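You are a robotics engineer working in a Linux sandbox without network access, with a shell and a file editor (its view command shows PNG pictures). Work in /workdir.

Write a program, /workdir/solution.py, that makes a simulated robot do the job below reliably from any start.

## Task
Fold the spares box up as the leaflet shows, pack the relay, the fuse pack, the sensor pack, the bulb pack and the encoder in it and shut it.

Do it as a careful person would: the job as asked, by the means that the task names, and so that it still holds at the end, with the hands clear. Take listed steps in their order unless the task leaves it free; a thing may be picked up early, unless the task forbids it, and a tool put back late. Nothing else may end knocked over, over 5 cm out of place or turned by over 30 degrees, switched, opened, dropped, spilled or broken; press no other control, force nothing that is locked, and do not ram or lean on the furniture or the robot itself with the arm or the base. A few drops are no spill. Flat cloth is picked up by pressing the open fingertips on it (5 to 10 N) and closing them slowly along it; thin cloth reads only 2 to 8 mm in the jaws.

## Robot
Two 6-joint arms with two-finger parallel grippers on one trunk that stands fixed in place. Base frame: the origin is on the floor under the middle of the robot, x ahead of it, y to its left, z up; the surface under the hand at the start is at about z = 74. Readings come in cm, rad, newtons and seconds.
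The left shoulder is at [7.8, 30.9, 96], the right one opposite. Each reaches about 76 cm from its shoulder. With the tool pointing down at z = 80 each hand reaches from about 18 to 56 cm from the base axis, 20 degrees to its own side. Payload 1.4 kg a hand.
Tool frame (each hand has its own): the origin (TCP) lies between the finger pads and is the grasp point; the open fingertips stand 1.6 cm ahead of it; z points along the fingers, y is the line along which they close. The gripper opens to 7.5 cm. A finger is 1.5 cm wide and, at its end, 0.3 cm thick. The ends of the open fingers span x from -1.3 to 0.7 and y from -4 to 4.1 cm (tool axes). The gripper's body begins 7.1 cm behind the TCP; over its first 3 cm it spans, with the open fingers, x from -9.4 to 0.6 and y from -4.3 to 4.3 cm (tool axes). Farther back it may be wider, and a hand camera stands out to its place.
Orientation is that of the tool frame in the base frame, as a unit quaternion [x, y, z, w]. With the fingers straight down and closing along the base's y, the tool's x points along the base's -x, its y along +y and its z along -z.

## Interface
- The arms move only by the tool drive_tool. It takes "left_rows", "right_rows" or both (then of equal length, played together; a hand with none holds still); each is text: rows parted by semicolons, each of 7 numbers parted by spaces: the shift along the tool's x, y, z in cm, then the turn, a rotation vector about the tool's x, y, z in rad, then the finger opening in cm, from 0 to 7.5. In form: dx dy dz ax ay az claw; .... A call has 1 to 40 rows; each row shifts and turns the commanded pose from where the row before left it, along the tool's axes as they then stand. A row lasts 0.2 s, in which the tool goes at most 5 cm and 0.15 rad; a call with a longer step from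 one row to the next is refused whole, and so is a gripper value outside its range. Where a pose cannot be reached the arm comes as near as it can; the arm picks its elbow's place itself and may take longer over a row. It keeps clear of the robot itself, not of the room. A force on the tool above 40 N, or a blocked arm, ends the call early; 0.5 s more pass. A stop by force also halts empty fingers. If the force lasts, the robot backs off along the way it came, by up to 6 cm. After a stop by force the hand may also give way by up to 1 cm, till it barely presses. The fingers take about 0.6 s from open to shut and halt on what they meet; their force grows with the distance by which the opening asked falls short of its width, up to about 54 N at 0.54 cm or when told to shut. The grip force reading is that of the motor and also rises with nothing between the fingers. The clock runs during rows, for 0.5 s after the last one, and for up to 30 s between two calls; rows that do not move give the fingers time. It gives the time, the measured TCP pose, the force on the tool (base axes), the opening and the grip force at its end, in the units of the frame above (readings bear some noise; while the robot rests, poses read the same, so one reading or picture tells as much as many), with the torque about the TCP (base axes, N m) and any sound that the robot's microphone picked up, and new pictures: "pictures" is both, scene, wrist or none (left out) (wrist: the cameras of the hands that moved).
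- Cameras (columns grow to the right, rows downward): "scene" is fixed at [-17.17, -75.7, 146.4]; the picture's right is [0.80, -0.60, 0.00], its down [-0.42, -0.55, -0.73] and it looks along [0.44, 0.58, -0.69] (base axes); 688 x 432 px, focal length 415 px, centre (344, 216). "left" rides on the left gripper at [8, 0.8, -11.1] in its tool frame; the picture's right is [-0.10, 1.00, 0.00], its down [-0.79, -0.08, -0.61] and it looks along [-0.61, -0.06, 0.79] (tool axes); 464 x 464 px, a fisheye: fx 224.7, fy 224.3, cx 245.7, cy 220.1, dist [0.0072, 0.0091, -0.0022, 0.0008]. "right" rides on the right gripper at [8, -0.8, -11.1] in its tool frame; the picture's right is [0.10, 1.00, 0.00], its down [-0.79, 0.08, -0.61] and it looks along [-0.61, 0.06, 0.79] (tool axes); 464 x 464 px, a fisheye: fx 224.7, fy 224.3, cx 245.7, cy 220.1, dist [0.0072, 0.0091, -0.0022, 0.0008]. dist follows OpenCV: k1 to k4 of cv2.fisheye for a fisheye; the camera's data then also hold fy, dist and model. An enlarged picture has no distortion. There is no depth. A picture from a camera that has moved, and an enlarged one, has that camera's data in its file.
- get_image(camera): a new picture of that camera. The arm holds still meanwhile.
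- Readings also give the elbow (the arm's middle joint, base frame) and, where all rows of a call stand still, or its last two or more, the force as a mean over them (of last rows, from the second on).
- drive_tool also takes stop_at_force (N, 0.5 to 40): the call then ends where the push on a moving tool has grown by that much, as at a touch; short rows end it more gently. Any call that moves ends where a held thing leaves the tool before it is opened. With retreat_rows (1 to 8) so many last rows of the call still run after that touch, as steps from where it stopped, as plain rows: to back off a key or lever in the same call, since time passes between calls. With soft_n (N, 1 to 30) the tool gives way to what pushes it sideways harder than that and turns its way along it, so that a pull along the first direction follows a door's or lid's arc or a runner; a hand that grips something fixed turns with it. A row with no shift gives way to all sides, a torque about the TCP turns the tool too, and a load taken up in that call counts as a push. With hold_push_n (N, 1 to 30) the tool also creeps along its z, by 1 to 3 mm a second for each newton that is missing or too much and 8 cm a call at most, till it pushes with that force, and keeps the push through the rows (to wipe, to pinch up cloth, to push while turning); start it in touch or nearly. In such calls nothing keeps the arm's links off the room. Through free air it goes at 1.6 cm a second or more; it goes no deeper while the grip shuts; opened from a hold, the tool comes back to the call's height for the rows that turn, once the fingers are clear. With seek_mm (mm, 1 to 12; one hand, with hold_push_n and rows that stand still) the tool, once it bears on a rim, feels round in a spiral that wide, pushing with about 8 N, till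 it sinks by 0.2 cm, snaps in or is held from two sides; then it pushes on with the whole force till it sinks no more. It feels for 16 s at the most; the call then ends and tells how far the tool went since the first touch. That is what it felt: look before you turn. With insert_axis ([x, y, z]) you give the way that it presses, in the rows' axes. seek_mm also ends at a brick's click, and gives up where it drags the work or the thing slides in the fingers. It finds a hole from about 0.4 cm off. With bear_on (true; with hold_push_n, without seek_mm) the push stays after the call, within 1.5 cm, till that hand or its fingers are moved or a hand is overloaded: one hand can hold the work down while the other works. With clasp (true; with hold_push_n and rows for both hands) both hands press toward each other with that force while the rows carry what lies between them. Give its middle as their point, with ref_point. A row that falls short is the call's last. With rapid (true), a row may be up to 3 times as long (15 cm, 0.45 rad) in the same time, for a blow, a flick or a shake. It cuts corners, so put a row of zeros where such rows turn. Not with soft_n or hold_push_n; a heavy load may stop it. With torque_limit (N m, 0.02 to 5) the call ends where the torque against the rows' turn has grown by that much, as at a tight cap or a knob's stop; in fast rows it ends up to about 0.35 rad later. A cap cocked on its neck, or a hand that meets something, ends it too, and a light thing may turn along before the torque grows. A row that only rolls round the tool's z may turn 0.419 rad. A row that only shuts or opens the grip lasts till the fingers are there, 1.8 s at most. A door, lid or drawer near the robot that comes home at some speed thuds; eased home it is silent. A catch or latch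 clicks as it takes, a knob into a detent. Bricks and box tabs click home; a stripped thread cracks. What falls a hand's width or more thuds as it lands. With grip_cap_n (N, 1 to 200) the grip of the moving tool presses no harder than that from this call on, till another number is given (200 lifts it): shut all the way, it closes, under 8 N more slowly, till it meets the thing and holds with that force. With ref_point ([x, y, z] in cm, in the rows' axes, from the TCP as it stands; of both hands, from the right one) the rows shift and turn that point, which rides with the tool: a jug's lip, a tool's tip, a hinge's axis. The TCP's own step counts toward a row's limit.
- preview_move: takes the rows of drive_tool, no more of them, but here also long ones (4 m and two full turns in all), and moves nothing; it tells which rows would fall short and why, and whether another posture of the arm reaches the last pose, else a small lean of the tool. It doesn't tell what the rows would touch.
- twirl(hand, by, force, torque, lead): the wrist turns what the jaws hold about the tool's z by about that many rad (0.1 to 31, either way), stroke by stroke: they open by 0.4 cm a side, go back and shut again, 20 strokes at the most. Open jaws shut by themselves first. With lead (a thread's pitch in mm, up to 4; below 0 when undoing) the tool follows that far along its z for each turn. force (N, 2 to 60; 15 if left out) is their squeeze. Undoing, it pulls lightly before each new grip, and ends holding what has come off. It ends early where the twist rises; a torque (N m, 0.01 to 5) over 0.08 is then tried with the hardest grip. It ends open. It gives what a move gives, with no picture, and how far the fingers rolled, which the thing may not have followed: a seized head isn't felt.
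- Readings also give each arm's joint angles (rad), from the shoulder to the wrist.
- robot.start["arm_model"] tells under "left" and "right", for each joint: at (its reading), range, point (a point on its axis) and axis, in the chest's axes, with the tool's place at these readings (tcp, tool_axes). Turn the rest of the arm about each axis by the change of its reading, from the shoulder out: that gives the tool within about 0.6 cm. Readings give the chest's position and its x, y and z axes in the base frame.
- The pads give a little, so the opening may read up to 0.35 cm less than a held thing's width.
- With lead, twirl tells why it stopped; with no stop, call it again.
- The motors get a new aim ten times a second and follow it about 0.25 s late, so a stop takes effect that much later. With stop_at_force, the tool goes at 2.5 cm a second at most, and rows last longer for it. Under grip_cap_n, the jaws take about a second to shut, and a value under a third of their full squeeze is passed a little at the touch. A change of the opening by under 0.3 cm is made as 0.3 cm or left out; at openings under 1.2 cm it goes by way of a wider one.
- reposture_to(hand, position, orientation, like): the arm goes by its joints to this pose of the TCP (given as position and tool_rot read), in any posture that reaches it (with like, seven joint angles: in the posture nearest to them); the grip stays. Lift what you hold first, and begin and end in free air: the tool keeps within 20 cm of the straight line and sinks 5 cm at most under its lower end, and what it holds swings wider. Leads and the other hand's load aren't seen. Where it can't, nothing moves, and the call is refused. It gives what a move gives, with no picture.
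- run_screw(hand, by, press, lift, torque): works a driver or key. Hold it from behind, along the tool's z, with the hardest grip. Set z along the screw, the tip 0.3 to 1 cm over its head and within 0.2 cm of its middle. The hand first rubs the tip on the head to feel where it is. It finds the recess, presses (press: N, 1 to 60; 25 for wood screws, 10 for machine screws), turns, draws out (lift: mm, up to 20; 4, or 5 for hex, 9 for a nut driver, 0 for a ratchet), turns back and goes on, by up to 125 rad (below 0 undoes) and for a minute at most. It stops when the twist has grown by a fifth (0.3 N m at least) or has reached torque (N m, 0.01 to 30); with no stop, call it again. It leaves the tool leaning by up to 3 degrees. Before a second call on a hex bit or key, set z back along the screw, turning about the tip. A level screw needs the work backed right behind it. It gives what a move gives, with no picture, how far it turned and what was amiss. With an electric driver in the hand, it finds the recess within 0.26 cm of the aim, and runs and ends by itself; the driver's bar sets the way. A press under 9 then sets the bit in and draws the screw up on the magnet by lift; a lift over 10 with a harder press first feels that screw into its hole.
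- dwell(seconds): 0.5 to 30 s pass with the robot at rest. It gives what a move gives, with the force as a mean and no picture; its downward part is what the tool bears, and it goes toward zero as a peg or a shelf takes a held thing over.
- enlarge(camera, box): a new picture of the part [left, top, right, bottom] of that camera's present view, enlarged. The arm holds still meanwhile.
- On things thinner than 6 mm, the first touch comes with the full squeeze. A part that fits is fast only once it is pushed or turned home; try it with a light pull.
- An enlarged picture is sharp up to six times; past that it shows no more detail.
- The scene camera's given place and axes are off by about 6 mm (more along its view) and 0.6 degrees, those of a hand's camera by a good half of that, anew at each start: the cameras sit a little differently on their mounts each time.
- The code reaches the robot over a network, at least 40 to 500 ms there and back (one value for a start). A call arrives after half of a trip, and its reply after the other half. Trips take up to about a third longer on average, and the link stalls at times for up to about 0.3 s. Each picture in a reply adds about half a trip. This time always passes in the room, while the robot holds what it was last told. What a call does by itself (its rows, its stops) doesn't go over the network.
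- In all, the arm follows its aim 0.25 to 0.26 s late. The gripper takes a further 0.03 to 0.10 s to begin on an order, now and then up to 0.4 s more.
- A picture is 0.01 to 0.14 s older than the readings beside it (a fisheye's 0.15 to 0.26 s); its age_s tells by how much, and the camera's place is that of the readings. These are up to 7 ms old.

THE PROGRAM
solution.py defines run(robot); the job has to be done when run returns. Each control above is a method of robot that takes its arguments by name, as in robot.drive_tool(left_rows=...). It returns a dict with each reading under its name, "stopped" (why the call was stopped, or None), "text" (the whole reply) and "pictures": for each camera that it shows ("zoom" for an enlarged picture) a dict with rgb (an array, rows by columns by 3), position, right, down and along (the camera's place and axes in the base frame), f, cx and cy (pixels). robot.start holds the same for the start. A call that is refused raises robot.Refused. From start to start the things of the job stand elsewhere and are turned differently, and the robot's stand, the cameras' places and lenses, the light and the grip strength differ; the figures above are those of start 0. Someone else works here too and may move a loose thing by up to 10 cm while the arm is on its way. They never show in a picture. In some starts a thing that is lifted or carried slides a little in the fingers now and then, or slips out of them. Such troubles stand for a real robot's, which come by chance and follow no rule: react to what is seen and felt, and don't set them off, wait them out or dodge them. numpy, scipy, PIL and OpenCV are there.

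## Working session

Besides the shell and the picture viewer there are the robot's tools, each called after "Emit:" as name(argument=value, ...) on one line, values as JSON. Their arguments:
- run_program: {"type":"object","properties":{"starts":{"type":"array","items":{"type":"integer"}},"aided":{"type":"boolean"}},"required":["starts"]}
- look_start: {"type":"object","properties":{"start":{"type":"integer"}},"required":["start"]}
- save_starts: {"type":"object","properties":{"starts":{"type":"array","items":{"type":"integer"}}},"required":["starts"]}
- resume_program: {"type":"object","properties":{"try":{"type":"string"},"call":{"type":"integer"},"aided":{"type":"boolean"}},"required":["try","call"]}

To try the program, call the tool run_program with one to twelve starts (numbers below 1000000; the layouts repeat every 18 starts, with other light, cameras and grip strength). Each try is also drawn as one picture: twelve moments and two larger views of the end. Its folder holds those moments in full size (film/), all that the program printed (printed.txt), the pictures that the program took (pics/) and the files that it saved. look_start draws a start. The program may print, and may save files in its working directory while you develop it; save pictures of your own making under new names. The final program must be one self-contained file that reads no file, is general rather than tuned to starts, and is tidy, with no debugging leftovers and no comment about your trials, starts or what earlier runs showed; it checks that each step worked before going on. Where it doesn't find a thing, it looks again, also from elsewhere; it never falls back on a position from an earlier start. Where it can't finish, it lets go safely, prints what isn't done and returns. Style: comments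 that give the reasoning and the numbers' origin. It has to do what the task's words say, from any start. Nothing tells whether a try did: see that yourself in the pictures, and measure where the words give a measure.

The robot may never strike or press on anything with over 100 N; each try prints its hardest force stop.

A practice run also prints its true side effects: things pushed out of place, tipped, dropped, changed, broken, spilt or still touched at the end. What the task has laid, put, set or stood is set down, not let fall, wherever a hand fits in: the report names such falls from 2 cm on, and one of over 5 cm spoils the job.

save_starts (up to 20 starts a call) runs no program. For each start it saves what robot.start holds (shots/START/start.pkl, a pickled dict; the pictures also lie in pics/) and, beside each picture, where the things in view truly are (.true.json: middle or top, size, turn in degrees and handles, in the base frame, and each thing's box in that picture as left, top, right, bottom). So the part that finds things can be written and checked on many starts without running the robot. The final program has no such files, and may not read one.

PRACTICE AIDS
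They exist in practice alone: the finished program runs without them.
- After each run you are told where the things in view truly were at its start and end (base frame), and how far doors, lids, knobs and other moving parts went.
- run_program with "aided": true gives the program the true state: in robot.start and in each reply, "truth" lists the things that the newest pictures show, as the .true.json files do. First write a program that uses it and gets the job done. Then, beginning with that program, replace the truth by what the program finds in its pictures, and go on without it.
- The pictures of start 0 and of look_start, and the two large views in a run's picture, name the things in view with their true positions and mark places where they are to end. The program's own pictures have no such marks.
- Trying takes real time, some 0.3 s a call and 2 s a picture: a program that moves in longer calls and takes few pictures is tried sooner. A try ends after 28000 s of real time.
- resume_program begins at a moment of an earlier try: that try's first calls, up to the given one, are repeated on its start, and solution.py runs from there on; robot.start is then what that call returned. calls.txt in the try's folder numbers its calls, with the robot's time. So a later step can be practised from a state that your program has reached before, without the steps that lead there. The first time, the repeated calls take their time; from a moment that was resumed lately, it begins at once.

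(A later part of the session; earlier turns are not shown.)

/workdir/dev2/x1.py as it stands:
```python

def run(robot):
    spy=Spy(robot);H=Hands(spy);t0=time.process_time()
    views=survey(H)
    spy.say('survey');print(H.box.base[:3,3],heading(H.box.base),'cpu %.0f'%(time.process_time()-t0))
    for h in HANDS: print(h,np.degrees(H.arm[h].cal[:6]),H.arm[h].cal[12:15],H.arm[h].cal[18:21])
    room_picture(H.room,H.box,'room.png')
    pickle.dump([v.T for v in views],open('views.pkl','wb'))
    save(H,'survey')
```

```bash
cd /workdir && cat src/i_plan.py src/k_main.py dev3/hooks.py dev3/x1.py
```

```text
# ---------------------------------------------------------------------------------------------------- planning
Plan = namedtuple("Plan", "way holder place cost")


class Planner:
    """Chooses among the ways to do a step, and among the places that the box or an item could be taken to."""

    def __init__(self, hands):
        self.hands, self.spurned = hands, Counter()      # how often each way has failed, by its key

    def costs(self, ways, bases, margin=5):
        """[way, place]: low for a plain way with stiff postures, far from the joints' stops and near where the arm is;
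        infinite if it comes within `margin` degrees of a stop, meets the room, can't push hard enough or would bear on air."""
        table, chunk = np.full((len(ways), len(bases)), np.inf), 1 + 20000 // max(len(bases), 1)
        for h, arm in self.hands.arm.items():
            own = [k for k, way in enumerate(ways) if way.hand == h]
            for some in (np.array(own[k:k + chunk]) for k in range(0, len(own), chunk)):
                poses, stands, force, least = (np.array([getattr(ways[k], name) for k in some]) for name in ("poses", "stands", "force", "least"))
                cost = np.array([ways[k].cost + 1.5 * self.spurned[ways[k].key] for k in some])
                w, b = np.nonzero((lookup(self.hands.room.inland, apply(bases[:, None], stands[:, None])) > 1).all(-1))
                for key in (1, -2):                      # two key poses rule out most pairs
                    fits = arm.room(arm.solve(bases[b] @ poses[w, key])) > margin
                    w, b = w[fits], b[fits]
                    fits = (self.hands.room.gap(apply((bases[b] @ poses[w, key])[:, None], PALM[:, :3])) > PALM[:, 3]).all(1)
                    w, b = w[fits], b[fits]
                q = arm.solve(bases[b, None] @ poses[w])
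                room, soft = arm.room(q).min(1), arm.softness(q[:, 1:]).max(1)
                total = cost[w] + 10 / np.maximum(room, 4) + (soft * force[w] / 10) ** 2 + .2 * norm(q[:, 0] - self.hands.joints(h))
                table[some[w], b] = np.where((room > margin) & (soft * least[w] < arm.LEAD), total, np.inf)
        return table

    def ranked(self, ways, base, margin=5):
        """The ways that are possible at this place, cheapest first."""
        costs = self.costs(ways, base[None], margin)[:, 0]
        return [ways[k] for k in np.argsort(costs) if costs[k] < np.inf]

    def postures(self, way, base):
        """The way's postures and openings, and its aims too: the robot keeps those off itself, and a push puts them
        some cm aside."""
        arm = self.hands.arm[way.hand]
        q = arm.solve(base @ way.poses)
        return np.vstack([q, q + arm.give(q, -way.force * Z, TIP)]), np.tile(way.openings, 2)

    def gap(self, way, base, litter=NOTHING, box=None):
        """The least room that a way leaves to the room, the litter, the box (at `base` unless given) and the joints' stops."""
        arm, (q, openings) = self.hands.arm[way.hand], self.postures(way, base)
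        cloud = np.vstack([(box or Box(base, self.hands.box.angles)).cloud(way.ignores), litter])
        centres, radii = arm.balls(q, openings)
        return min((to_platform(centres) - radii).min() - 1, (np.minimum(q - arm.low, arm.high - q).min() - .02) * 20,
                   self.hands.clearance(way.hand, q[:len(q) // 2], way.openings, cloud[cloud[:, 2] > TABLE + .6], tips=False).min())

    def mate(self, way, holders, costs, base, litter, spare):
        """The number of the cheapest holder that keeps 1.5 cm from the working arm, and off the panels that it moves.
        Holders that don't fit at this place at all get an infinite cost."""
        arm, fit = self.hands.arm[OTHER[way.hand]], [k for k in np.argsort(costs) if costs[k] < np.inf and holders[k].hand != way.hand]
        centres, radii = self.hands.arm[way.hand].balls(*(part[:way.shared] for part in self.postures(way, base)))
        centres, radii = centres.reshape(-1, 3), np.tile(radii + 1.2 + spare, len(centres))
        gap = lambda c, r, centres, radii: (cdist(c.reshape(-1, 3), centres) - radii).min(1).reshape(c.shape[:-1]) - r
        still = list(itertools.compress(NAMES, ~CARRIES[NAMES.index(way.name)]))
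        swept = np.vstack([Box(base, self.hands.box.angles).bent(angles).cloud(still) for angles in way.sweeps] + [np.zeros(3)])
        for first in range(0, min(len(fit), 600), 100):
            some = np.array(fit[first:first + 100])
            c, r = arm.balls(arm.solve(base @ np.array([holders[k].poses[-1] for k in some])), 0)
            free = gap(c, r, centres, radii).min(1) > 0
            for k in some[free][gap(c[free], r, swept, 0).min(1, initial=np.inf) > 0][:12]:
                if self.gap(holders[k], base, litter) < spare:
                    costs[k] = np.inf
                    continue
                balls = arm.balls(*self.postures(holders[k], base))
                if gap(*balls, centres, radii).min() > 0 and (not way.shared or gap(*balls, swept, 0).min() > 0):
                    return k
        return None

    def choose(self, ways, holders, bases, effort=0, litter=NOTHING, allowed=lambda place: True):
        """The best way and place, with a way for the other hand to hold the box if `holders` are given. A place that
        the box is yet to be drawn to has to leave more room, since the box won't get there exactly."""
        margin, spare = (5, .3) if len(bases) == 1 else (8, .7)
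        own, second = self.costs(ways, bases, margin) + effort, {}
        rank = own.copy()
        if holders:                        # a sample of the holders tells roughly how well each place can be held
            some = holders[::1 + len(holders) * len(bases) // 200000]
            rough = self.costs(some, bases, margin)
            for h in HANDS:
                rank[[w.hand == h for w in ways]] += rough[[w.hand != h for w in some]].min(0, initial=np.inf)
        budget = 2500
        while budget > 0 and np.isfinite(rank.min(initial=np.inf)):
            w, b = np.unravel_index(rank.argmin(), rank.shape)
            rank[w, b], budget = np.inf, budget - 1
            rank[w] += .05                 # so that one hopeless way, or place, doesn't use up all the tries
            rank[:, b] += .02
            if self.gap(ways[w], bases[b], litter) < spare:
                continue
            if not allowed(b):
                rank[:, b] = np.inf
                continue
            if not holders:
                return Plan(ways[w], None, b, own[w, b])
            if b not in second:
                second[b] = self.costs(holders, bases[b:b + 1], margin)[:, 0]
            k = self.mate(ways[w], holders, second[b], bases[b], litter, spare)
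            if k is not None:
                return Plan(ways[w], holders[k], b, own[w, b] + second[b][k])
            budget -= 20
            rank[w] += .15
        return None

    def grips(self, walls=SIDES, force=0.0, height=2.2, stations=(-3, 0, 3)):
        return combinations(Hold, name=[n for n in walls if self.hands.box[n] > 50], hand=HANDS, station=stations, sign=[1, -1],
                            lean=[-36, -24, -12, 0, 12, 24, 36], force=[force], height=[height])

    def sweep(self, goal):
        """The ground that the box covers on its way to `goal`."""
        box = self.hands.box
        cloud = np.vstack([Box(base, box.angles).cloud() for base in blend(box.base, goal, np.linspace(0, 1, 7))])
        return cloud[cloud[:, 2] < TABLE + 5.5] * [1, 1, 0] + TABLE * Z

    def places(self):
        """Where the box can be drawn to by a standing wall, beginning with where it is: the places, the effort for
        each, and a function that gives the grip for one of them."""
        room, box = self.hands.room, self.hands.box
        grips = [way for way in self.ranked(self.grips(), box.base) if self.gap(way, box.base) > .3][:60]
        # Only while the box lies about crosswise before the robot can the hands get at all of its parts.
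        steps = np.array(list(itertools.product(np.arange(26, 51, 1.5), np.arange(-27.5, 11, 2.5), range(-35, 36, 7))))
        steps -= [*box.base[:2, 3], wrapped(2 * heading(box.base)) / 2]
        moved = lambda d: pose(turn(Z, heading(box.base) + d[:, 2]), box.base[:3, 3] + d * [1, 1, 0])
        rim, cloud = (apply(inv(box.base), p) for p in (apply(box.panels()[RIM_PANEL[::3]], RIM[::3]), box.cloud()))
        # The box's weight stays well on the table, and on its way it keeps 1.5 cm from all that has to stay.
        for point in (np.zeros(3), cloud.mean(0)):
            steps = steps[lookup(room.inland, apply(moved(steps), point)) > 5]
        least = min(1.5, room.gap(apply(box.base, rim)).min())
        for part in (1, .75, .5, .25):
            steps = steps[room.gap(apply(moved(part * steps)[:, None], rim)).min(1) >= least - (part < 1) * .5]
        cost = np.maximum(self.costs(grips, moved(steps)), self.costs(grips, moved(steps / 2))) + self.costs(grips, box.base[None])
        effort = norm(steps * [1, 1, .3]) / 12 + .2 * cost.min(0, initial=np.inf)
        low, way = cKDTree(cloud[cloud[:, 2] < 5.5] * [1, 1, 0]), inv(np.array([moved(part * steps) for part in np.linspace(1, .2, 5)]))
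        for item in self.hands.loose:
            effort += item.bother * (low.query(apply(way, item.T[:3, 3]) * [1, 1, 0], distance_upper_bound=9)[0].min(0) < item.size[0] / 2 + 2)
        keep = np.isfinite(effort)
        bases, cost = np.concatenate([box.base[None], moved(steps[keep])]), cost[:, keep]

        def grip(place):
            ends = blend(box.base, bases[place], [.5, 1])
            return next((grips[k] for k in np.argsort(cost[:, place - 1])[:8]
                         if cost[k, place - 1] < np.inf and min(self.gap(grips[k], base) for base in ends) > .5), None)

        return bases, np.r_[0, effort[keep]], grip

    def spots(self, item, zone=NOTHING):
        """Poses on the table at which an item lies clear of everything, and how far each is from the box and `zone`."""
        room, p = self.hands.room, GRID[::5, ::5].reshape(-1, 3)
        p = p[(lookup(room.inland, p) > 4) & (lookup(room.to_things, p) > 5.5) & (lookup(room.to_tall, p) > 7)]
        apart = lambda cloud: cdist(p[:, :2], cloud[:, :2]).min(1, initial=np.inf)
        free = apart(np.vstack([self.hands.box.cloud(), zone]))
        keep = (free > item.size[0] / 2 + 3) & (apart(self.hands.litter(item)) > item.size[0] / 2 + 3.5)
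        return pose(turn(Z, np.arange(0, 360, 45.0)[:, None]), p[keep]).reshape(-1, 4, 4), np.tile(free[keep], 8)

    def carries(self, item):
        return combinations(Carry, item, hand=HANDS, lengthwise=[0, 1] if item.size[1] < item.size[0] < 6 else [0],
                            lean=[-47, -40, -30, -15, 0, 15, 30, 40, 47], spare=[3, 1.6])

    def landing(self, item, way, goals, costs, boxed):
        """The number of the cheapest goal at which this grip can set the item down. In the box the fingers need room
        only to let go; on the table, to take the item again."""
        parting, litter = Carry(item, *way.key[1:-1], spare=1 if boxed else 3), self.hands.litter(item)
        return next((k for k in np.argsort(costs)[:120]
                     if costs[k] < np.inf and self.gap(parting, goals[k], litter, self.hands.box) > (-.1 if boxed else 1)), None)

    def transfer(self, item, goals, effort=0, boxed=False):
        """The best grip that can take the item up and set it down at one of the goals: the way, its turn against the
        item, and the goal. A pack that is gripped up to 18 degrees askew turns square as the fingers close."""
        box, litter, grips = self.hands.box, self.hands.litter(item), self.carries(item)
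        yaws = np.arange(0, 360, 15.0) if item.name == "encoder" else np.array([0, 180, 18, -18, 162, 198.0])
        turns = pose(turn(Z, yaws))
        up = self.costs(grips, item.T @ turns, 3) + (item.name != "encoder") * (yaws % 180 > 0)
        grips, up = list(itertools.compress(grips, np.isfinite(up).any(1))), up[np.isfinite(up).any(1)]
        down = self.costs(grips, goals, 5 if boxed else 10) + effort
        for g in np.argsort(up.min(1, initial=np.inf) + down.min(1, initial=np.inf)):
            s = next((k for k in np.argsort(up[g]) if up[g, k] < np.inf and self.gap(grips[g], item.T @ turns[k], litter, box) > .1), None)
            t = None if s is None else self.landing(item, grips[g], goals, down[g], boxed)
            if t is not None:
                return grips[g], turns[s], goals[t]
        return None

    def by_way(self, item, slots):
        """A transfer to a spot on the table from which another grip can take the item on to one of the slots."""
        grips, (goals, _) = self.carries(item), self.spots(item)
        grips = [way for way, costs in zip(grips, self.costs(grips, slots, 8)) if self.landing(item, way, slots, costs, True) is not None]
        costs = self.costs(grips, goals, 10)
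        best = costs.min(0, initial=np.inf)
        good = [k for k in np.argsort(best)[:600] if self.landing(item, grips[costs[:, k].argmin()], goals[[k]], best[[k]], False) == 0] if grips else []
        return self.transfer(item, goals[good], best[good])


def run(robot):
    job = Job(robot)
    steps = job.steps()
    try:
        while steps:
            steps[0][1]()
            steps.pop(0)
    except Failed as failure:
        print("Not done: %s; %s." % (", ".join(name for name, _ in steps), failure))
    if not steps and job.hands.clicks < 2:
        print("Not sure: the front wall's tabs were not both heard to click home.")
    job.hands.retire()


# ======================================================================== development hooks
import pickle, glob, os, time, traceback, builtins
np.set_printoptions(precision=2, suppress=True, linewidth=220)
_LOG=open('log.txt','w',buffering=1)
def print(*a,**k): builtins.print(*a,**k,file=_LOG)
SHORT={'front wall':'front','wall top':'top','inner wall':'inner','back wall':'back','lid flap':'flap','left lid wing':'left wing','right lid wing':'right wing'}
ABBR=lambda n:n.replace('right ','R').replace('left ','L').replace('front ear','fe').replace('back ear','be')
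class Spy:
    """counts the calls, keeps the truth"""
    def __init__(s, robot):
        s.ff=None; s._r=robot; s.start=robot.start; s.Refused=robot.Refused; s.n=0; s.truth={}; s.fresh={}; s.t=0; s.lastpic=-1; s.note(robot.start)
    def note(s, r):
        s.t=r.get('time_s',s.t)
        if r.get('pictures'): s.lastpic=s.n
        if r.get('truth'):
            s.fresh={t['name']:t for t in r['truth']}; s.truth.update(s.fresh)
        for l in r.get('text','').split('\n'):
            if l and not re.match(r'(left_|right_|(left|right) joints allow|stops so far|time_s|chest|picture|truth|stopped)',l): print('   [%d] %s'%(s.n,l[:170]))
        if r.get('stopped'): print('   [%d] STOP %s'%(s.n,r['stopped'][:170]),s.ff,r.get('left_force'),r.get('right_force'))
        s.ff=(r.get('left_force'),r.get('right_force'))
    def __getattr__(s, k):
        f=getattr(s._r,k)
        def g(**kw):
            r=f(**kw); s.n+=1; s.note(r); return r
        return g
    def angles(s, fresh=True):
        return {SHORT.get(n[11:],n[11:]):t['now'] for n,t in (s.fresh if fresh else s.truth).items() if n.startswith('spares box ') and 'now' in t}
    def base(s):
        t=s.truth.get('spares box'); return t and (*t['centre'],t['yaw'],t['tilt'])
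    def item(s, item):
        t=s.truth.get(item.name)
        return 'at %s %.0f true %s'%(item.T[:2,3].round(1),heading(item.T),t and (*t['centre'],t['yaw'],t.get('tilt'),'' if item.name in s.fresh else 'old'))
    def say(s, tag=''):
        print('  T[%d %.0fs] %s'%(s.n,s.t,tag), s.base(), ' '.join('%s=%.0f'%(ABBR(n),a) for n,a in s.angles().items() if abs(a)>.7))
def plain(o):
    if isinstance(o,(Hands,Arm,Room,Box,Job,Item,Planner)): return ('#obj',type(o).__name__,plain({k:v for k,v in o.__dict__.items() if not(k=='robot' or k=='hands' and isinstance(o,Planner))}))
    if isinstance(o,View): return None
    if isinstance(o,Counter): return o
    if isinstance(o,dict): return {k:plain(v) for k,v in o.items() if k not in('pictures','truth')}
    if isinstance(o,list): return [plain(v) for v in o]
    return o
def save(job, tag):
    H=job.hands;spy=H.robot
    pickle.dump((spy.n,spy.t,tag,H.now['left_joint angles'],H.now['right_joint angles'],spy.truth,plain(job)),open('ck_%d_%s.pkl'%(spy.n,tag),'wb'))
    print('CK',spy.n,tag,'%.0fs'%spy.t)
def build(o):
    if isinstance(o,tuple) and len(o)==3 and isinstance(o[0],str) and o[0]=='#obj':
        x=object.__new__(globals()[o[1]]); x.__dict__.update(build(o[2])); return x
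    if isinstance(o,Counter): return o
    if isinstance(o,dict): return {k:build(v) for k,v in o.items()}
    if isinstance(o,list): return [build(v) for v in o]
    return o
def revive(c,spy):
    old=build(c[6]);job=Job(spy)
    job.hands.__dict__.update(old.hands.__dict__);job.planner.spurned=old.planner.spurned
    job.__dict__.update({k:v for k,v in old.__dict__.items() if k not in('hands','planner')})
    return job
def restore(spy):
    st=spy.start; best=None
    for f in sorted(glob.glob('/workdir/runs/*/ck_*_s[0-9].pkl'),reverse=True)[:900]:
        c=pickle.load(open(f,'rb'))
        d=abs(c[1]-st['time_s'])*.01+norm(np.array(c[3])-st['left_joint angles'])+norm(np.array(c[4])-st['right_joint angles'])
        if best is None or d<best[0]: best=(d,f,c)
    d,f,c=best; print('restored',f,'%.3f'%d)
    job=revive(c,spy);job.hands.now.update(st); spy.n=c[0]; spy.truth={**c[5],**spy.truth}
    return job,int(c[2][1:])
def room_picture(H,name):
    r=H.room;im=np.zeros(GRID.shape,np.uint8);im[r.inland>0]=(160,90,60);im[r.things]=(0,200,0);im[r.to_tall==0]=(255,255,255)
    for P,col in ((H.box.cloud(),(0,200,255)),(H.litter(),(0,0,255))):
        c=np.clip(np.round((P[:,:2]-CORNER)/CELL).astype(int),0,[219,319]);im[c[:,0],c[:,1]]=col
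    if name: cv2.imwrite(name,im[::-1,::-1])
    return im[::-1,::-1]
def _tell(s,way,tag):
    H=s.hands;h=way.hand;spy=H.robot;op=H.opening(h)
    M=inv(s.box.base@way.frame)@H.pose(h)
    print('     %s: in'%tag,apply(M,way.finger(op,-1)),'out',apply(M,way.finger(op,1)),'tilt %.1f op %.2f g%.0f'%(atan(M[0,2],-M[2,2]),op,H.now[h+'_gripper_force']),'F',np.round(H.now[h+'_force']).astype(int))
Job.tell=_tell
_look=Job.look
def look(s,h,ranges={},slack=1.5,rival=None):
    before=s.box;spy=s.hands.robot;t0=time.process_time()
    ok=_look(s,h,ranges,slack,rival);H=s.hands;b=s.box;t=spy.angles(False)
    pickle.dump(dict(pic=dict(H.now['pictures'][h]),T=H.arm[h].camera(H.joints(h)),base=before.base,angles=before.angles,ranges=ranges,slack=slack,rival=rival,truth=t,fresh=spy.angles(),tbase=spy.base(),after=(b.base,b.angles),
        balls=[H.arm[k].balls(H.joints(k),H.opening(k)) for k in HANDS],h=h),open('look_%03d.pkl'%spy.n,'wb'))
    D=inv(before.base)@b.base
    print('  look[%d %.0fs]'%(spy.n,spy.t),h[0],'ok' if ok else 'BAD','d',D[:3,3],'%.1f'%heading(D),'at',b.base[:2,3].round(1),'%.0f'%heading(b.base),'true',spy.base(),' '.join('%s=%.0f/%s'%(ABBR(n),b[n],'%.0f'%t[n]+('' if n in spy.angles() else '?') if n in t else '?') for n in NAMES if abs(b[n])>1 or abs(t.get(n,0))>1),'cpu%.1f'%(time.process_time()-t0))
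    return ok
Job.look=look
def begin(robot):
    spy=Spy(robot)
    if robot.start['time_s']>0: return restore(spy)
    return Job(spy),0
def proceed(job,first,last=99):
    for k,(name,step) in list(enumerate(job.steps()))[first:last]:
        print('=====',name);t0=time.process_time()
        step()
        if k==0:
            room_picture(job.hands,'room.png')
            for i in job.hands.loose: print('  ',i.name,job.hands.robot.item(i))
        save(job,'s%d'%(k+1));print('   cpu %.0f'%(time.process_time()-t0))
def run(robot):
    job,k=begin(robot)
    try:
        proceed(job,k);print('ALL DONE');builtins.print('ALL DONE',job.hands.clicks)
    except Exception as e: print(traceback.format_exc()[-1500:]);builtins.print('FAILED',repr(e))
    try: job.hands.retire()
    except Exception as e: print(traceback.format_exc()[-1500:])
    print('END %.0fs'%job.hands.robot.t)
def run(robot):
    job,k=begin(robot)
    try:
        proceed(job,0,1)
        for item in job.hands.loose:
            if item.T[0,3]>72 or item.T[0,3]<21:
                try: job.rake(item)
                except Failed as e: print('RAKE FAILED',e);job.hands.withdraw()
        proceed(job,1);print('ALL DONE');builtins.print('ALL DONE',job.hands.clicks)
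    except Exception as e: print(traceback.format_exc()[-1500:]);builtins.print('FAILED',repr(e))
    try: job.hands.retire()
    except Exception as e: print(traceback.format_exc()[-1500:])
    print('END %.0fs'%job.hands.robot.t)
```

```bash
cd /workdir && sed -n 1,330p src/j_job.py
```

```text
# ---------------------------------------------------------------------------------------------------- the job
# A crease that has been bent to some angle springs back to 55 % of what that angle exceeds 14 degrees by, or to 64 %
# if it was held there this long (s). So a wall has to go to about 150 degrees to stand upright by itself.
SETTING = 10
EARS = ["left back ear", "right back ear", "left front ear", "right front ear"]


class Job:
    def __init__(self, robot):
        self.hands = Hands(robot)
        self.planner = Planner(self.hands)
        self.packed = {}                   # the items in the box, by name, with their poses in its frame
        self.tried = None                  # the key of the way that was chosen last

    @property
    def box(self):
        return self.hands.box

    def until(self, done, step, review, tries=6):
        """Repeats a step till it is done. When it fails, the hands draw back, `review` looks how things stand, and the
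        way that failed counts as dearer from then on."""
        while not done():
            try:
                step()
            except Failed as failure:
                print("   FAILED", failure)  # dbg
                tries -= 1
                if not tries:
                    raise
                self.planner.spurned[self.tried] += 1
                self.hands.withdraw()
                review()

    # ------------------------------------------------------------------------------------------------ looking
    def look(self, h, ranges={}, slack=1.5, rival=None):
        """Corrects the box's place, and the angles of the named creases within their ranges, from the hand's picture;
        or takes the angles of `rival`, if they fit better. Returns the view if the box's edges agree with the result."""
        view = self.hands.picture(h)
        for slack, least in ((slack, 25), (10, 50)):       # somebody may have moved the box by 10 cm
            box, free = search(view, self.box, slack, ranges), ",".join(ranges).split(",")
            if rival:
                other = search(view, self.box.bent(rival), slack, {})
                box, free = max((box, free), (other, []), key=lambda fit: view.agreement(fit[0], True))
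            # Creases that were never touched are flat; the others, and the ears of a standing wall, may have given a little.
            touched = abs(box.angles) + np.isin(NAMES, EARS) * box.angles[PARENT] > 1
            box, points, bad = refine(view, box, .1, np.where(np.isin(NAMES, free), 20, np.where(touched, 2, .01)))
            if points and len(points[0]) > least + bad:
                self.hands.box = box
                return view
        return None

    def inspect(self, ranges={}, rival=None, eye=(0, 2, 27)):
        """Looks at the box from a viewpoint near `eye`, and from others if that shows nothing for sure."""
        used = []
        for _ in range(3):
            h = self.hands.vantage(apply(self.box.base, [(x, y, 3) for x in (-11, 11) for y in (-11, 0, 14)]), apply(self.box.base, eye), used)
            view = h and self.look(h, ranges, 3, rival)
            if view:
                return self.notice(view)
            used += [self.hands.arm[h].camera(self.hands.joints(h))[:3, 3]] if h else []
            ranges = {**{n: (40, 93) for n in SIDES if 40 < self.box[n] and self.box["front"] < 80}, **ranges}
        raise Failed("the box can't be made out")

    def sight(self, views, item, reach=np.inf, least=1.3, anywhere=False):
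        """Corrects the item's place if the views show it within `reach` of where it was. Only at first may it be among
        what the map takes for things that have to stay."""
        room, others = self.hands.room, [other.T[:3, 3] for other in self.hands.loose if other is not item]
        others += [apply(self.box.base, other.T[:3, 3]) for other in self.packed.values()]
        T = find_item(views, item.name, lambda p: (norm(p - item.T[:3, 3]) < reach and lookup(room.inland, p) > -1 and
                                                   (anywhere or lookup(room.to_things, p) > 0) and all(norm(p - o) > 2.5 for o in others)), least)
        if T is not None:                  # of the headings that look alike, the one nearest to the old one is kept
            change = wrapped(2 * (heading(T) - heading(item.T))) / 2 * (item.name != "encoder")
            item.T = pose(turn(Z, heading(item.T) + change), T[:3, 3])
        return T is not None

    def notice(self, view):
        """Keeps track of loose items that happen to be in plain sight, since somebody may move them."""
        for item in self.hands.loose:
            before = item.T
            if norm(before[:3, 3] - view.T[:3, 3]) < 45 and self.sight([view], item, 12, 1.45):
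                if norm(item.T[:3, 3] - before[:3, 3]) < 2 or np.isfinite(self.box.hit(view.T[:3, 3], unit(item.T[None, :3, 3] - view.T[:3, 3]))).any():
                    item.T = before

    def seek(self, item, anywhere=False):
        """Looks for an item from over its last place, and then all over the table. Returns the views."""
        hands, last, views = self.hands, item.T[:3, 3], []
        places = GRID[10::36, 10::36].reshape(-1, 3)
        places = places[lookup(hands.room.inland, places) > 3]
        for place in [last, last, *places[np.argsort(norm(places - last))]]:
            h = hands.vantage(place + 7 * np.array([X, -X, Y, -Y]), place + 26 * Z, [view.T[:3, 3] for view in views])
            views += [hands.picture(h)] if h else []
            if h and self.sight(views[-1:], item, least=1.3 if anywhere or item.name == "encoder" else 1.1, anywhere=anywhere):
                return views
        raise Failed("the %s is not in sight" % item.name)

    def take_stock(self):
        hands = self.hands
        views = survey(hands)
        for name in SIZES:
            item = Item(name, pose(p=apply(self.box.base, -20 * Y)))
            if not self.sight(views, item, anywhere=True):
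                views += self.seek(item, anywhere=True)
            hands.loose.append(item)
        hands.room = Room(views, self.box, hands.loose)

    # ------------------------------------------------------------------------------------------------ getting there
    def plan(self, ways, holders=list):
        """A way for the step and one to hold the box for it. If there is no good one as things lie, the box is first
        drawn to a better place, and items that are in the way are carried off."""
        hands, planner = self.hands, self.planner
        for final in (False, False, False, True):
            choices = ways(), holders()
            here = planner.choose(*choices, self.box.base[None], litter=hands.litter())
            # A way with upright hands, well inside their reach, costs about 3, and so does such a holder.
            if final or here and here.cost < 4.5 + 3 * bool(here.holder):
                break
            bases, effort, grip = planner.places()
            there = planner.choose(*choices, bases, effort, allowed=lambda place: not place or grip(place))
            if not there or here and here.cost < there.cost + 1:
                break
            goal, drawer = bases[there.place], grip(there.place) if there.place else None
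            print("  plan: here %s there %.1f" % (here and round(here.cost, 1), there.cost), there.way.key)  # dbg
            self.clear([(w, goal) for w in (there.way, there.holder, drawer) if w] + [(drawer, self.box.base)] * bool(drawer),
                       planner.sweep(goal) if drawer else NOTHING)
            if drawer:
                self.draw(drawer, goal)
        if not here:
            raise Failed("the hands can't get to the box")
        self.tried = here.way.key
        print(here.way.key, here.holder and here.holder.key, "cost %.1f" % here.cost)  # dbg
        return here.way, here.holder

    def hover(self, way, base, claw=None, alone=False):
        """Takes the hand to the first pose of its way. Tells whether that was far."""
        hands, h = self.hands, way.hand
        goal, claw = hands.arm[h].solve(base @ way.poses[0]), way.openings[0] if claw is None else claw
        far = norm(goal - hands.joints(h))
        if far > .05 or abs(claw - hands.claw[h]) > .1:
            hands.travel(h, goal, claw, alone, **{} if hands.carrier else {"grip_cap_n": 200})
        return far > .45

    def approach(self, way, second=None):
        """Brings the hand over its work, and the other hand over the `second` way's, and makes sure by a look that
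        the box is still where these ways fit."""
        hands, ways = self.hands, [way, second] if second else [way]
        for again in (False, True):
            if not second:
                hands.park(OTHER[way.hand])
            far = [self.hover(w, self.box.base, alone=w is second) for w in ways]
            if again or not any(far):
                return
            before, view = self.box.base, self.look(way.hand) or second and self.look(second.hand)
            self.notice(view) if view else self.inspect()
            if any(np.isinf(self.planner.costs([w], self.box.base[None], 0)) or self.planner.gap(w, self.box.base, hands.litter()) < -.8 for w in ways):
                raise Failed("the box or an item has been moved")
            if view and norm(self.box.base[:3, 3] - before[:3, 3]) < 1.5:
                return

    def bear(self, h, T, point, force, aside=np.zeros(3)):
        """Sets the hand down on the card before it pushes: the aim for a push lies well to one side of the spot."""
        # The force is reckoned from the motors, so friction and a fast ramp can take it to the robot's limit of 40 N.
        for share in (1, .8, .65):
            push = np.outer([0, 0, .3, 1], aside) - np.outer([2, 2, .6 * force, force], share * Z)
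            if not self.hands.follow(h, [T] * 4, push=(push, point), step=1.2):
                return
        raise Failed("the %s hand can't bear on the card" % h)

    def grasp(self, way):
        """Comes down astride a wall and shuts on it."""
        self.hands.settle(way.hand, self.box.base @ way.poses[1])
        self.hands.follow(way.hand, self.box.base @ blend(way.poses[1], way.poses[2], [.3, .6, 1, 1]), [3.5, 2, 0, 0], still=2)
        if not .1 < self.hands.opening(way.hand) < (1.5 if way.name == "front" else .7):
            raise Failed("the %s is not between the fingers" % way.name)

    def let_go(self, way):
        self.hands.follow(way.hand, self.box.base @ way.poses[::-1], way.openings[::-1], step=3)

    def draw(self, way, goal):
        """Draws the box to `goal` by one of its walls, held 0.4 cm high so that the hand can't press it on the table."""
        hands, h, self.tried = self.hands, way.hand, way.key
        print("draw", way.key, goal[:2, 3], "%.0f" % heading(goal))  # dbg
        before = self.box.base
        self.approach(way)
        base = self.box.base
        if norm(base[:3, 3] - before[:3, 3]) > 2 or cdist(hands.litter()[:, :2], self.planner.sweep(goal)[len(FACE):, :2]).min(initial=9) < .3:
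            raise Failed("the box or an item has been moved")
        self.grasp(way)
        if not hands.follow(h, raised(blend(base, goal, np.linspace(0, 1, 7)) @ way.poses[2], .4), step=1.5):
            hands.settle(h, goal @ way.poses[2])
        hands.box = Box(hands.pose(h) @ inv(way.poses[2]), self.box.angles).flat()
        hands.follow(h, self.box.base @ way.poses[[2, 1, 0]], [1.5, 5, 5], step=2.5)
        self.look(h, slack=3) or self.inspect()

    def both(self, ways, holders):
        """Plans a step for two hands, brings them to their places, and holds the box down with one of them."""
        hands = self.hands
        way, holder = self.plan(ways, holders)
        if holder is None:
            self.approach(way)
            return way, holder
        self.approach(holder, way)
        if isinstance(holder, Hold):
            self.grasp(holder)
            self.bear(holder.hand, self.box.base @ holder.poses[2], TIP, holder.force)
        else:
            # On the narrow top of the front wall, a push toward the lid keeps the fingers from sliding off outward.
            high = holder.stands[0, 2] > 1
            hands.settle(holder.hand, self.box.base @ raised(holder.poses[1], 1), within=.15 if high else .4)
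            self.bear(holder.hand, self.box.base @ raised(holder.poses[1], -.2), holder.point, holder.force, 2.5 * high * self.box.base[:3, 1])
            print("     holder at", apply(inv(self.box.base) @ hands.pose(holder.hand), holder.point))  # dbg
        self.look(way.hand)
        return way, holder

    def shove(self, way, first, last, stride, most, tries=4):
        """Pushes along the way's path against a crease. The arm yields by about 1 cm for every 2 N, so it goes by
        strides, and after each the push is corrected, by `most` N at most, for what the fingertip is off. Returns the
        angle that the tip has got to."""
        hands, h, base = self.hands, way.hand, self.box.base
        tips = apply(base @ way.path, way.points)
        goal, reached, forward, aside = first, first, 0.0, np.zeros(3)
        for _ in range(3 * (last - first) // stride + tries):
            part = np.r_[goal + 3:min(reached + stride, last):3, max(goal, min(reached + stride, last))]
            goal, ahead = part[-1], rotate(base, way.ahead[part])
            push = rotate(base, way.pushes[part]) + forward * ahead + aside
            if hands.follow(h, base @ way.path[part], way.claws[part], (push, way.points[part]), step=1.5):
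                raise Failed("the %s hand was stopped at the %s" % (h, way.name))
            tip = apply(hands.pose(h), way.points[goal])
            reached = max(reached, norm(tips[:goal + 1] - tip).argmin())
            lag, off = (tips[goal] - tip) @ ahead[-1], tips[reached] - tip
            off -= off @ ahead[-1] * ahead[-1]
            forward, aside = np.clip(forward + 1.2 * lag, -5, most), np.clip(aside + off, -4, 4)
            print("    goal %.0f at %.0f lag %.1f off" % (way.angles[goal], way.angles[reached], lag), (tip - tips[goal]) @ base[:3, :3], "fw %.1f op %.1f g%.0f" % (forward, hands.opening(h), hands.now[h + "_gripper_force"]))  # dbg
            if goal == last and lag < .3:
                break
        return way.angles[reached]

    def push_up(self, way):
        """Gets a fingertip under a panel's raised edge and pushes till its wall stands."""
        h, base, rise = way.hand, self.box.base, np.r_[0:way.bent:3, way.bent]
        self.hands.settle(h, base @ raised(way.poses[1], .7), within=.25)
        self.hands.follow(h, base @ way.poses[1])
        if self.hands.follow(h, base @ way.path[rise], way.claws[rise], (rotate(base, way.pushes[rise]), TIP), step=1.5):
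            raise Failed("the %s hand was stopped at the %s wall" % (h, way.name))
        self.tell(way, "up")  # dbg

    # ------------------------------------------------------------------------------------------------ walls and ears
    def pin(self, way, tilt, opening, claw=None, force=Fold.force, on=-1, **options):
        """Tilts and closes the hand while its inner finger pins the card where it is. The push bears on the point
        `on`, from -1 at the inner finger to 1 at the outer one."""
        tilt, opening = np.broadcast_arrays(np.atleast_1d(tilt), opening)
        # With both tips down the push is shared; it passes to the inner one as the outer one rises.
        point = way.finger(opening, np.interp(tilt, [-2, 3], [-.6, -1]) + on + 1)
        return self.hands.follow(way.hand, self.box.base @ way.at(tilt, opening, -way.inset, -.4), opening if claw is None else claw,
                                 (-force * Z, point), step=1.2, **options)

    def lift(self, way):
        """A flap that lies too flat to get behind is taken up by friction: the outer pad presses on its edge with 12 N,
        and the hand tilts and closes so that the pad follows the edge's arc."""
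        hands, length, angle = self.hands, way.length, way.angle
        level, touch = -2 * (angle < 10), way.inset + length * cos(angle)
        self.pin(way, level, touch + .1, still=1)
        self.pin(way, level, touch, touch - 1, still=3, grip_cap_n=12)
        inset = np.clip(hands.opening(way.hand) + .1 - length * cos(angle), way.inset - .6, way.inset + .6)
        a = np.arange(angle + 4, 80, 4)
        x, z, up = length * cos(a) + inset, length * sin(a) - CARD / 2, length * sin(angle) - CARD / 2
        opening = np.sqrt(x * x + z * z - up * up)
        tilt = atan(z, x) - atan(up, opening)
        return self.pin(way, tilt[tilt < way.tilt], opening[tilt < way.tilt], opening[tilt < way.tilt] - .9, force=24)

    def hook(self, way, last):
        """The outer finger closes on a raised flap till it stands, then climbs its back and bends it over to `last`."""
        a, level = np.linspace(80, last, 10), np.arange(OPEN, way.inset + .9, -.5)
        r = np.interp(a, [80, 130], [1, min(way.length - 1.3, (way.inset * sin(way.tilt) - .1) / sin(140 - way.tilt))])
        x, z = r * cos(a) + CARD * sin(a) + way.inset, r * sin(a) - CARD * cos(a) - CARD / 2
        tilt, opening = np.minimum(np.r_[0 * level, atan(z, x)], way.tilt), np.r_[level, np.maximum(np.hypot(x, z), 1.3)]
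        return self.pin(way, tilt, opening, on=np.interp(np.r_[0 * level, a], [135, 165], [-1, -.55]), grip_cap_n=15, still=1)

    def fold(self, names, enough, last, stations=(-5, -2.5, 0, 2.5, 5), tilts=(49, 42, 35, 28)):
        """Folds flaps up, pass by pass, till each stays at `enough` degrees. One that falls short of that again and
        again is bent farther each time, and in the end may stay a little lower."""
        hands, short = self.hands, Counter()
        creases = {name: "top,inner" if name == "top" else name for name in names}
        todo = lambda: [n for n in names if self.box[creases[n]] < enough - 2 * min(max(short[n] - 1, 0), 3)]
        ranges = lambda name: {creases[name]: (0, 30 if name == "top" else 95)}

        def once():
            way, _ = self.plan(lambda: [way for n in todo() for way in combinations(
                Fold, self.box, name=[n], station=[s * (.6 if "wing" in n else 1) for s in stations], tilt=tilts, **Astride.CHOICES)])
            h, hooks = way.hand, way.angle >= way.HOOKS
            self.approach(way)
            hands.settle(h, self.box.base @ way.at(-2, OPEN, -way.inset, 1), within=.15)
            self.bear(h, self.box.base @ way.at(-2 * (way.angle < 10), OPEN, -way.inset, -.4), way.finger(OPEN, -.6), way.force)
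            stopped = self.hook(way, last + 4 * min(short[way.name], 2)) if hooks else self.lift(way)
            if stopped:
                hands.play(h, hands.aim[h], OPEN, still=2)
            else:
                hands.wait(SETTING if hooks or way.name == "top" else 3)
            # The hand opens with a light hold on the card, and draws back along its fingers.
            along = rotate(inv(self.box.base @ way.frame), hands.pose(h)[:3, 2])
            tilt = atan(along[0], -along[2])
            if not stopped:
                self.pin(way, tilt, np.linspace(hands.opening(h), OPEN, 4)[1:], force=10)
            away = [way.at(tilt, OPEN, -way.inset, .15) @ pose(p=-3 * Z), way.at(tilt / 2, OPEN, -way.inset, 7),
                    way.poses[-1] if hooks else way.at(-2, OPEN, -way.inset, 7)]
            hands.follow(h, self.box.base @ away, OPEN)
            self.look(h, ranges(way.name), 3) or self.inspect(ranges(way.name))
            short[way.name] += enough - 14 < way.angle
            if way.name in todo() and self.box[way.creases] < way.angle + 2:
                raise Failed("the %s does not stay up" % way.name)

        self.until(lambda: not todo(), once, lambda: self.inspect({k: v for n in todo() for k, v in ranges(n).items()}, eye=(0, 20 * ("flap" in names), 27)), 10)

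    def pins(self, spots, force):
        return combinations(Press, self.hands.arm, self.box.base, force, spot=spots, **Press.CHOICES)

    def fold_ears(self):
        hands, todo = self.hands, lambda: [n for n in EARS if self.box[n] < 73]
        # The box is pinned by its base, or by a panel that still lies flat.
        spots = [(x, y, CARD / 2) for x in (-4, 0, 4) for y in (-4, 0, 4)] + [(0, y, CARD / 2) for y in (-10.5, 10.5, 17)]

        def once():
            way, holder = self.both(lambda: combinations(Poke, self.box, name=todo(), **Poke.CHOICES), lambda: self.pins(spots, 18))
            h, base, back = way.hand, self.box.base, np.flatnonzero(way.angles >= 63)[::-3]
            hands.settle(h, base @ way.path[0])
            self.shove(way, 0, len(way.path) - 1, 12, 8)
            hands.wait(SETTING)
            hands.follow(h, base @ way.path[back], push=(rotate(base, way.pushes[back]) * np.linspace(.6, 0, len(back))[:, None], END), step=2)
            hands.follow(h, base @ way.poses[-1])
```

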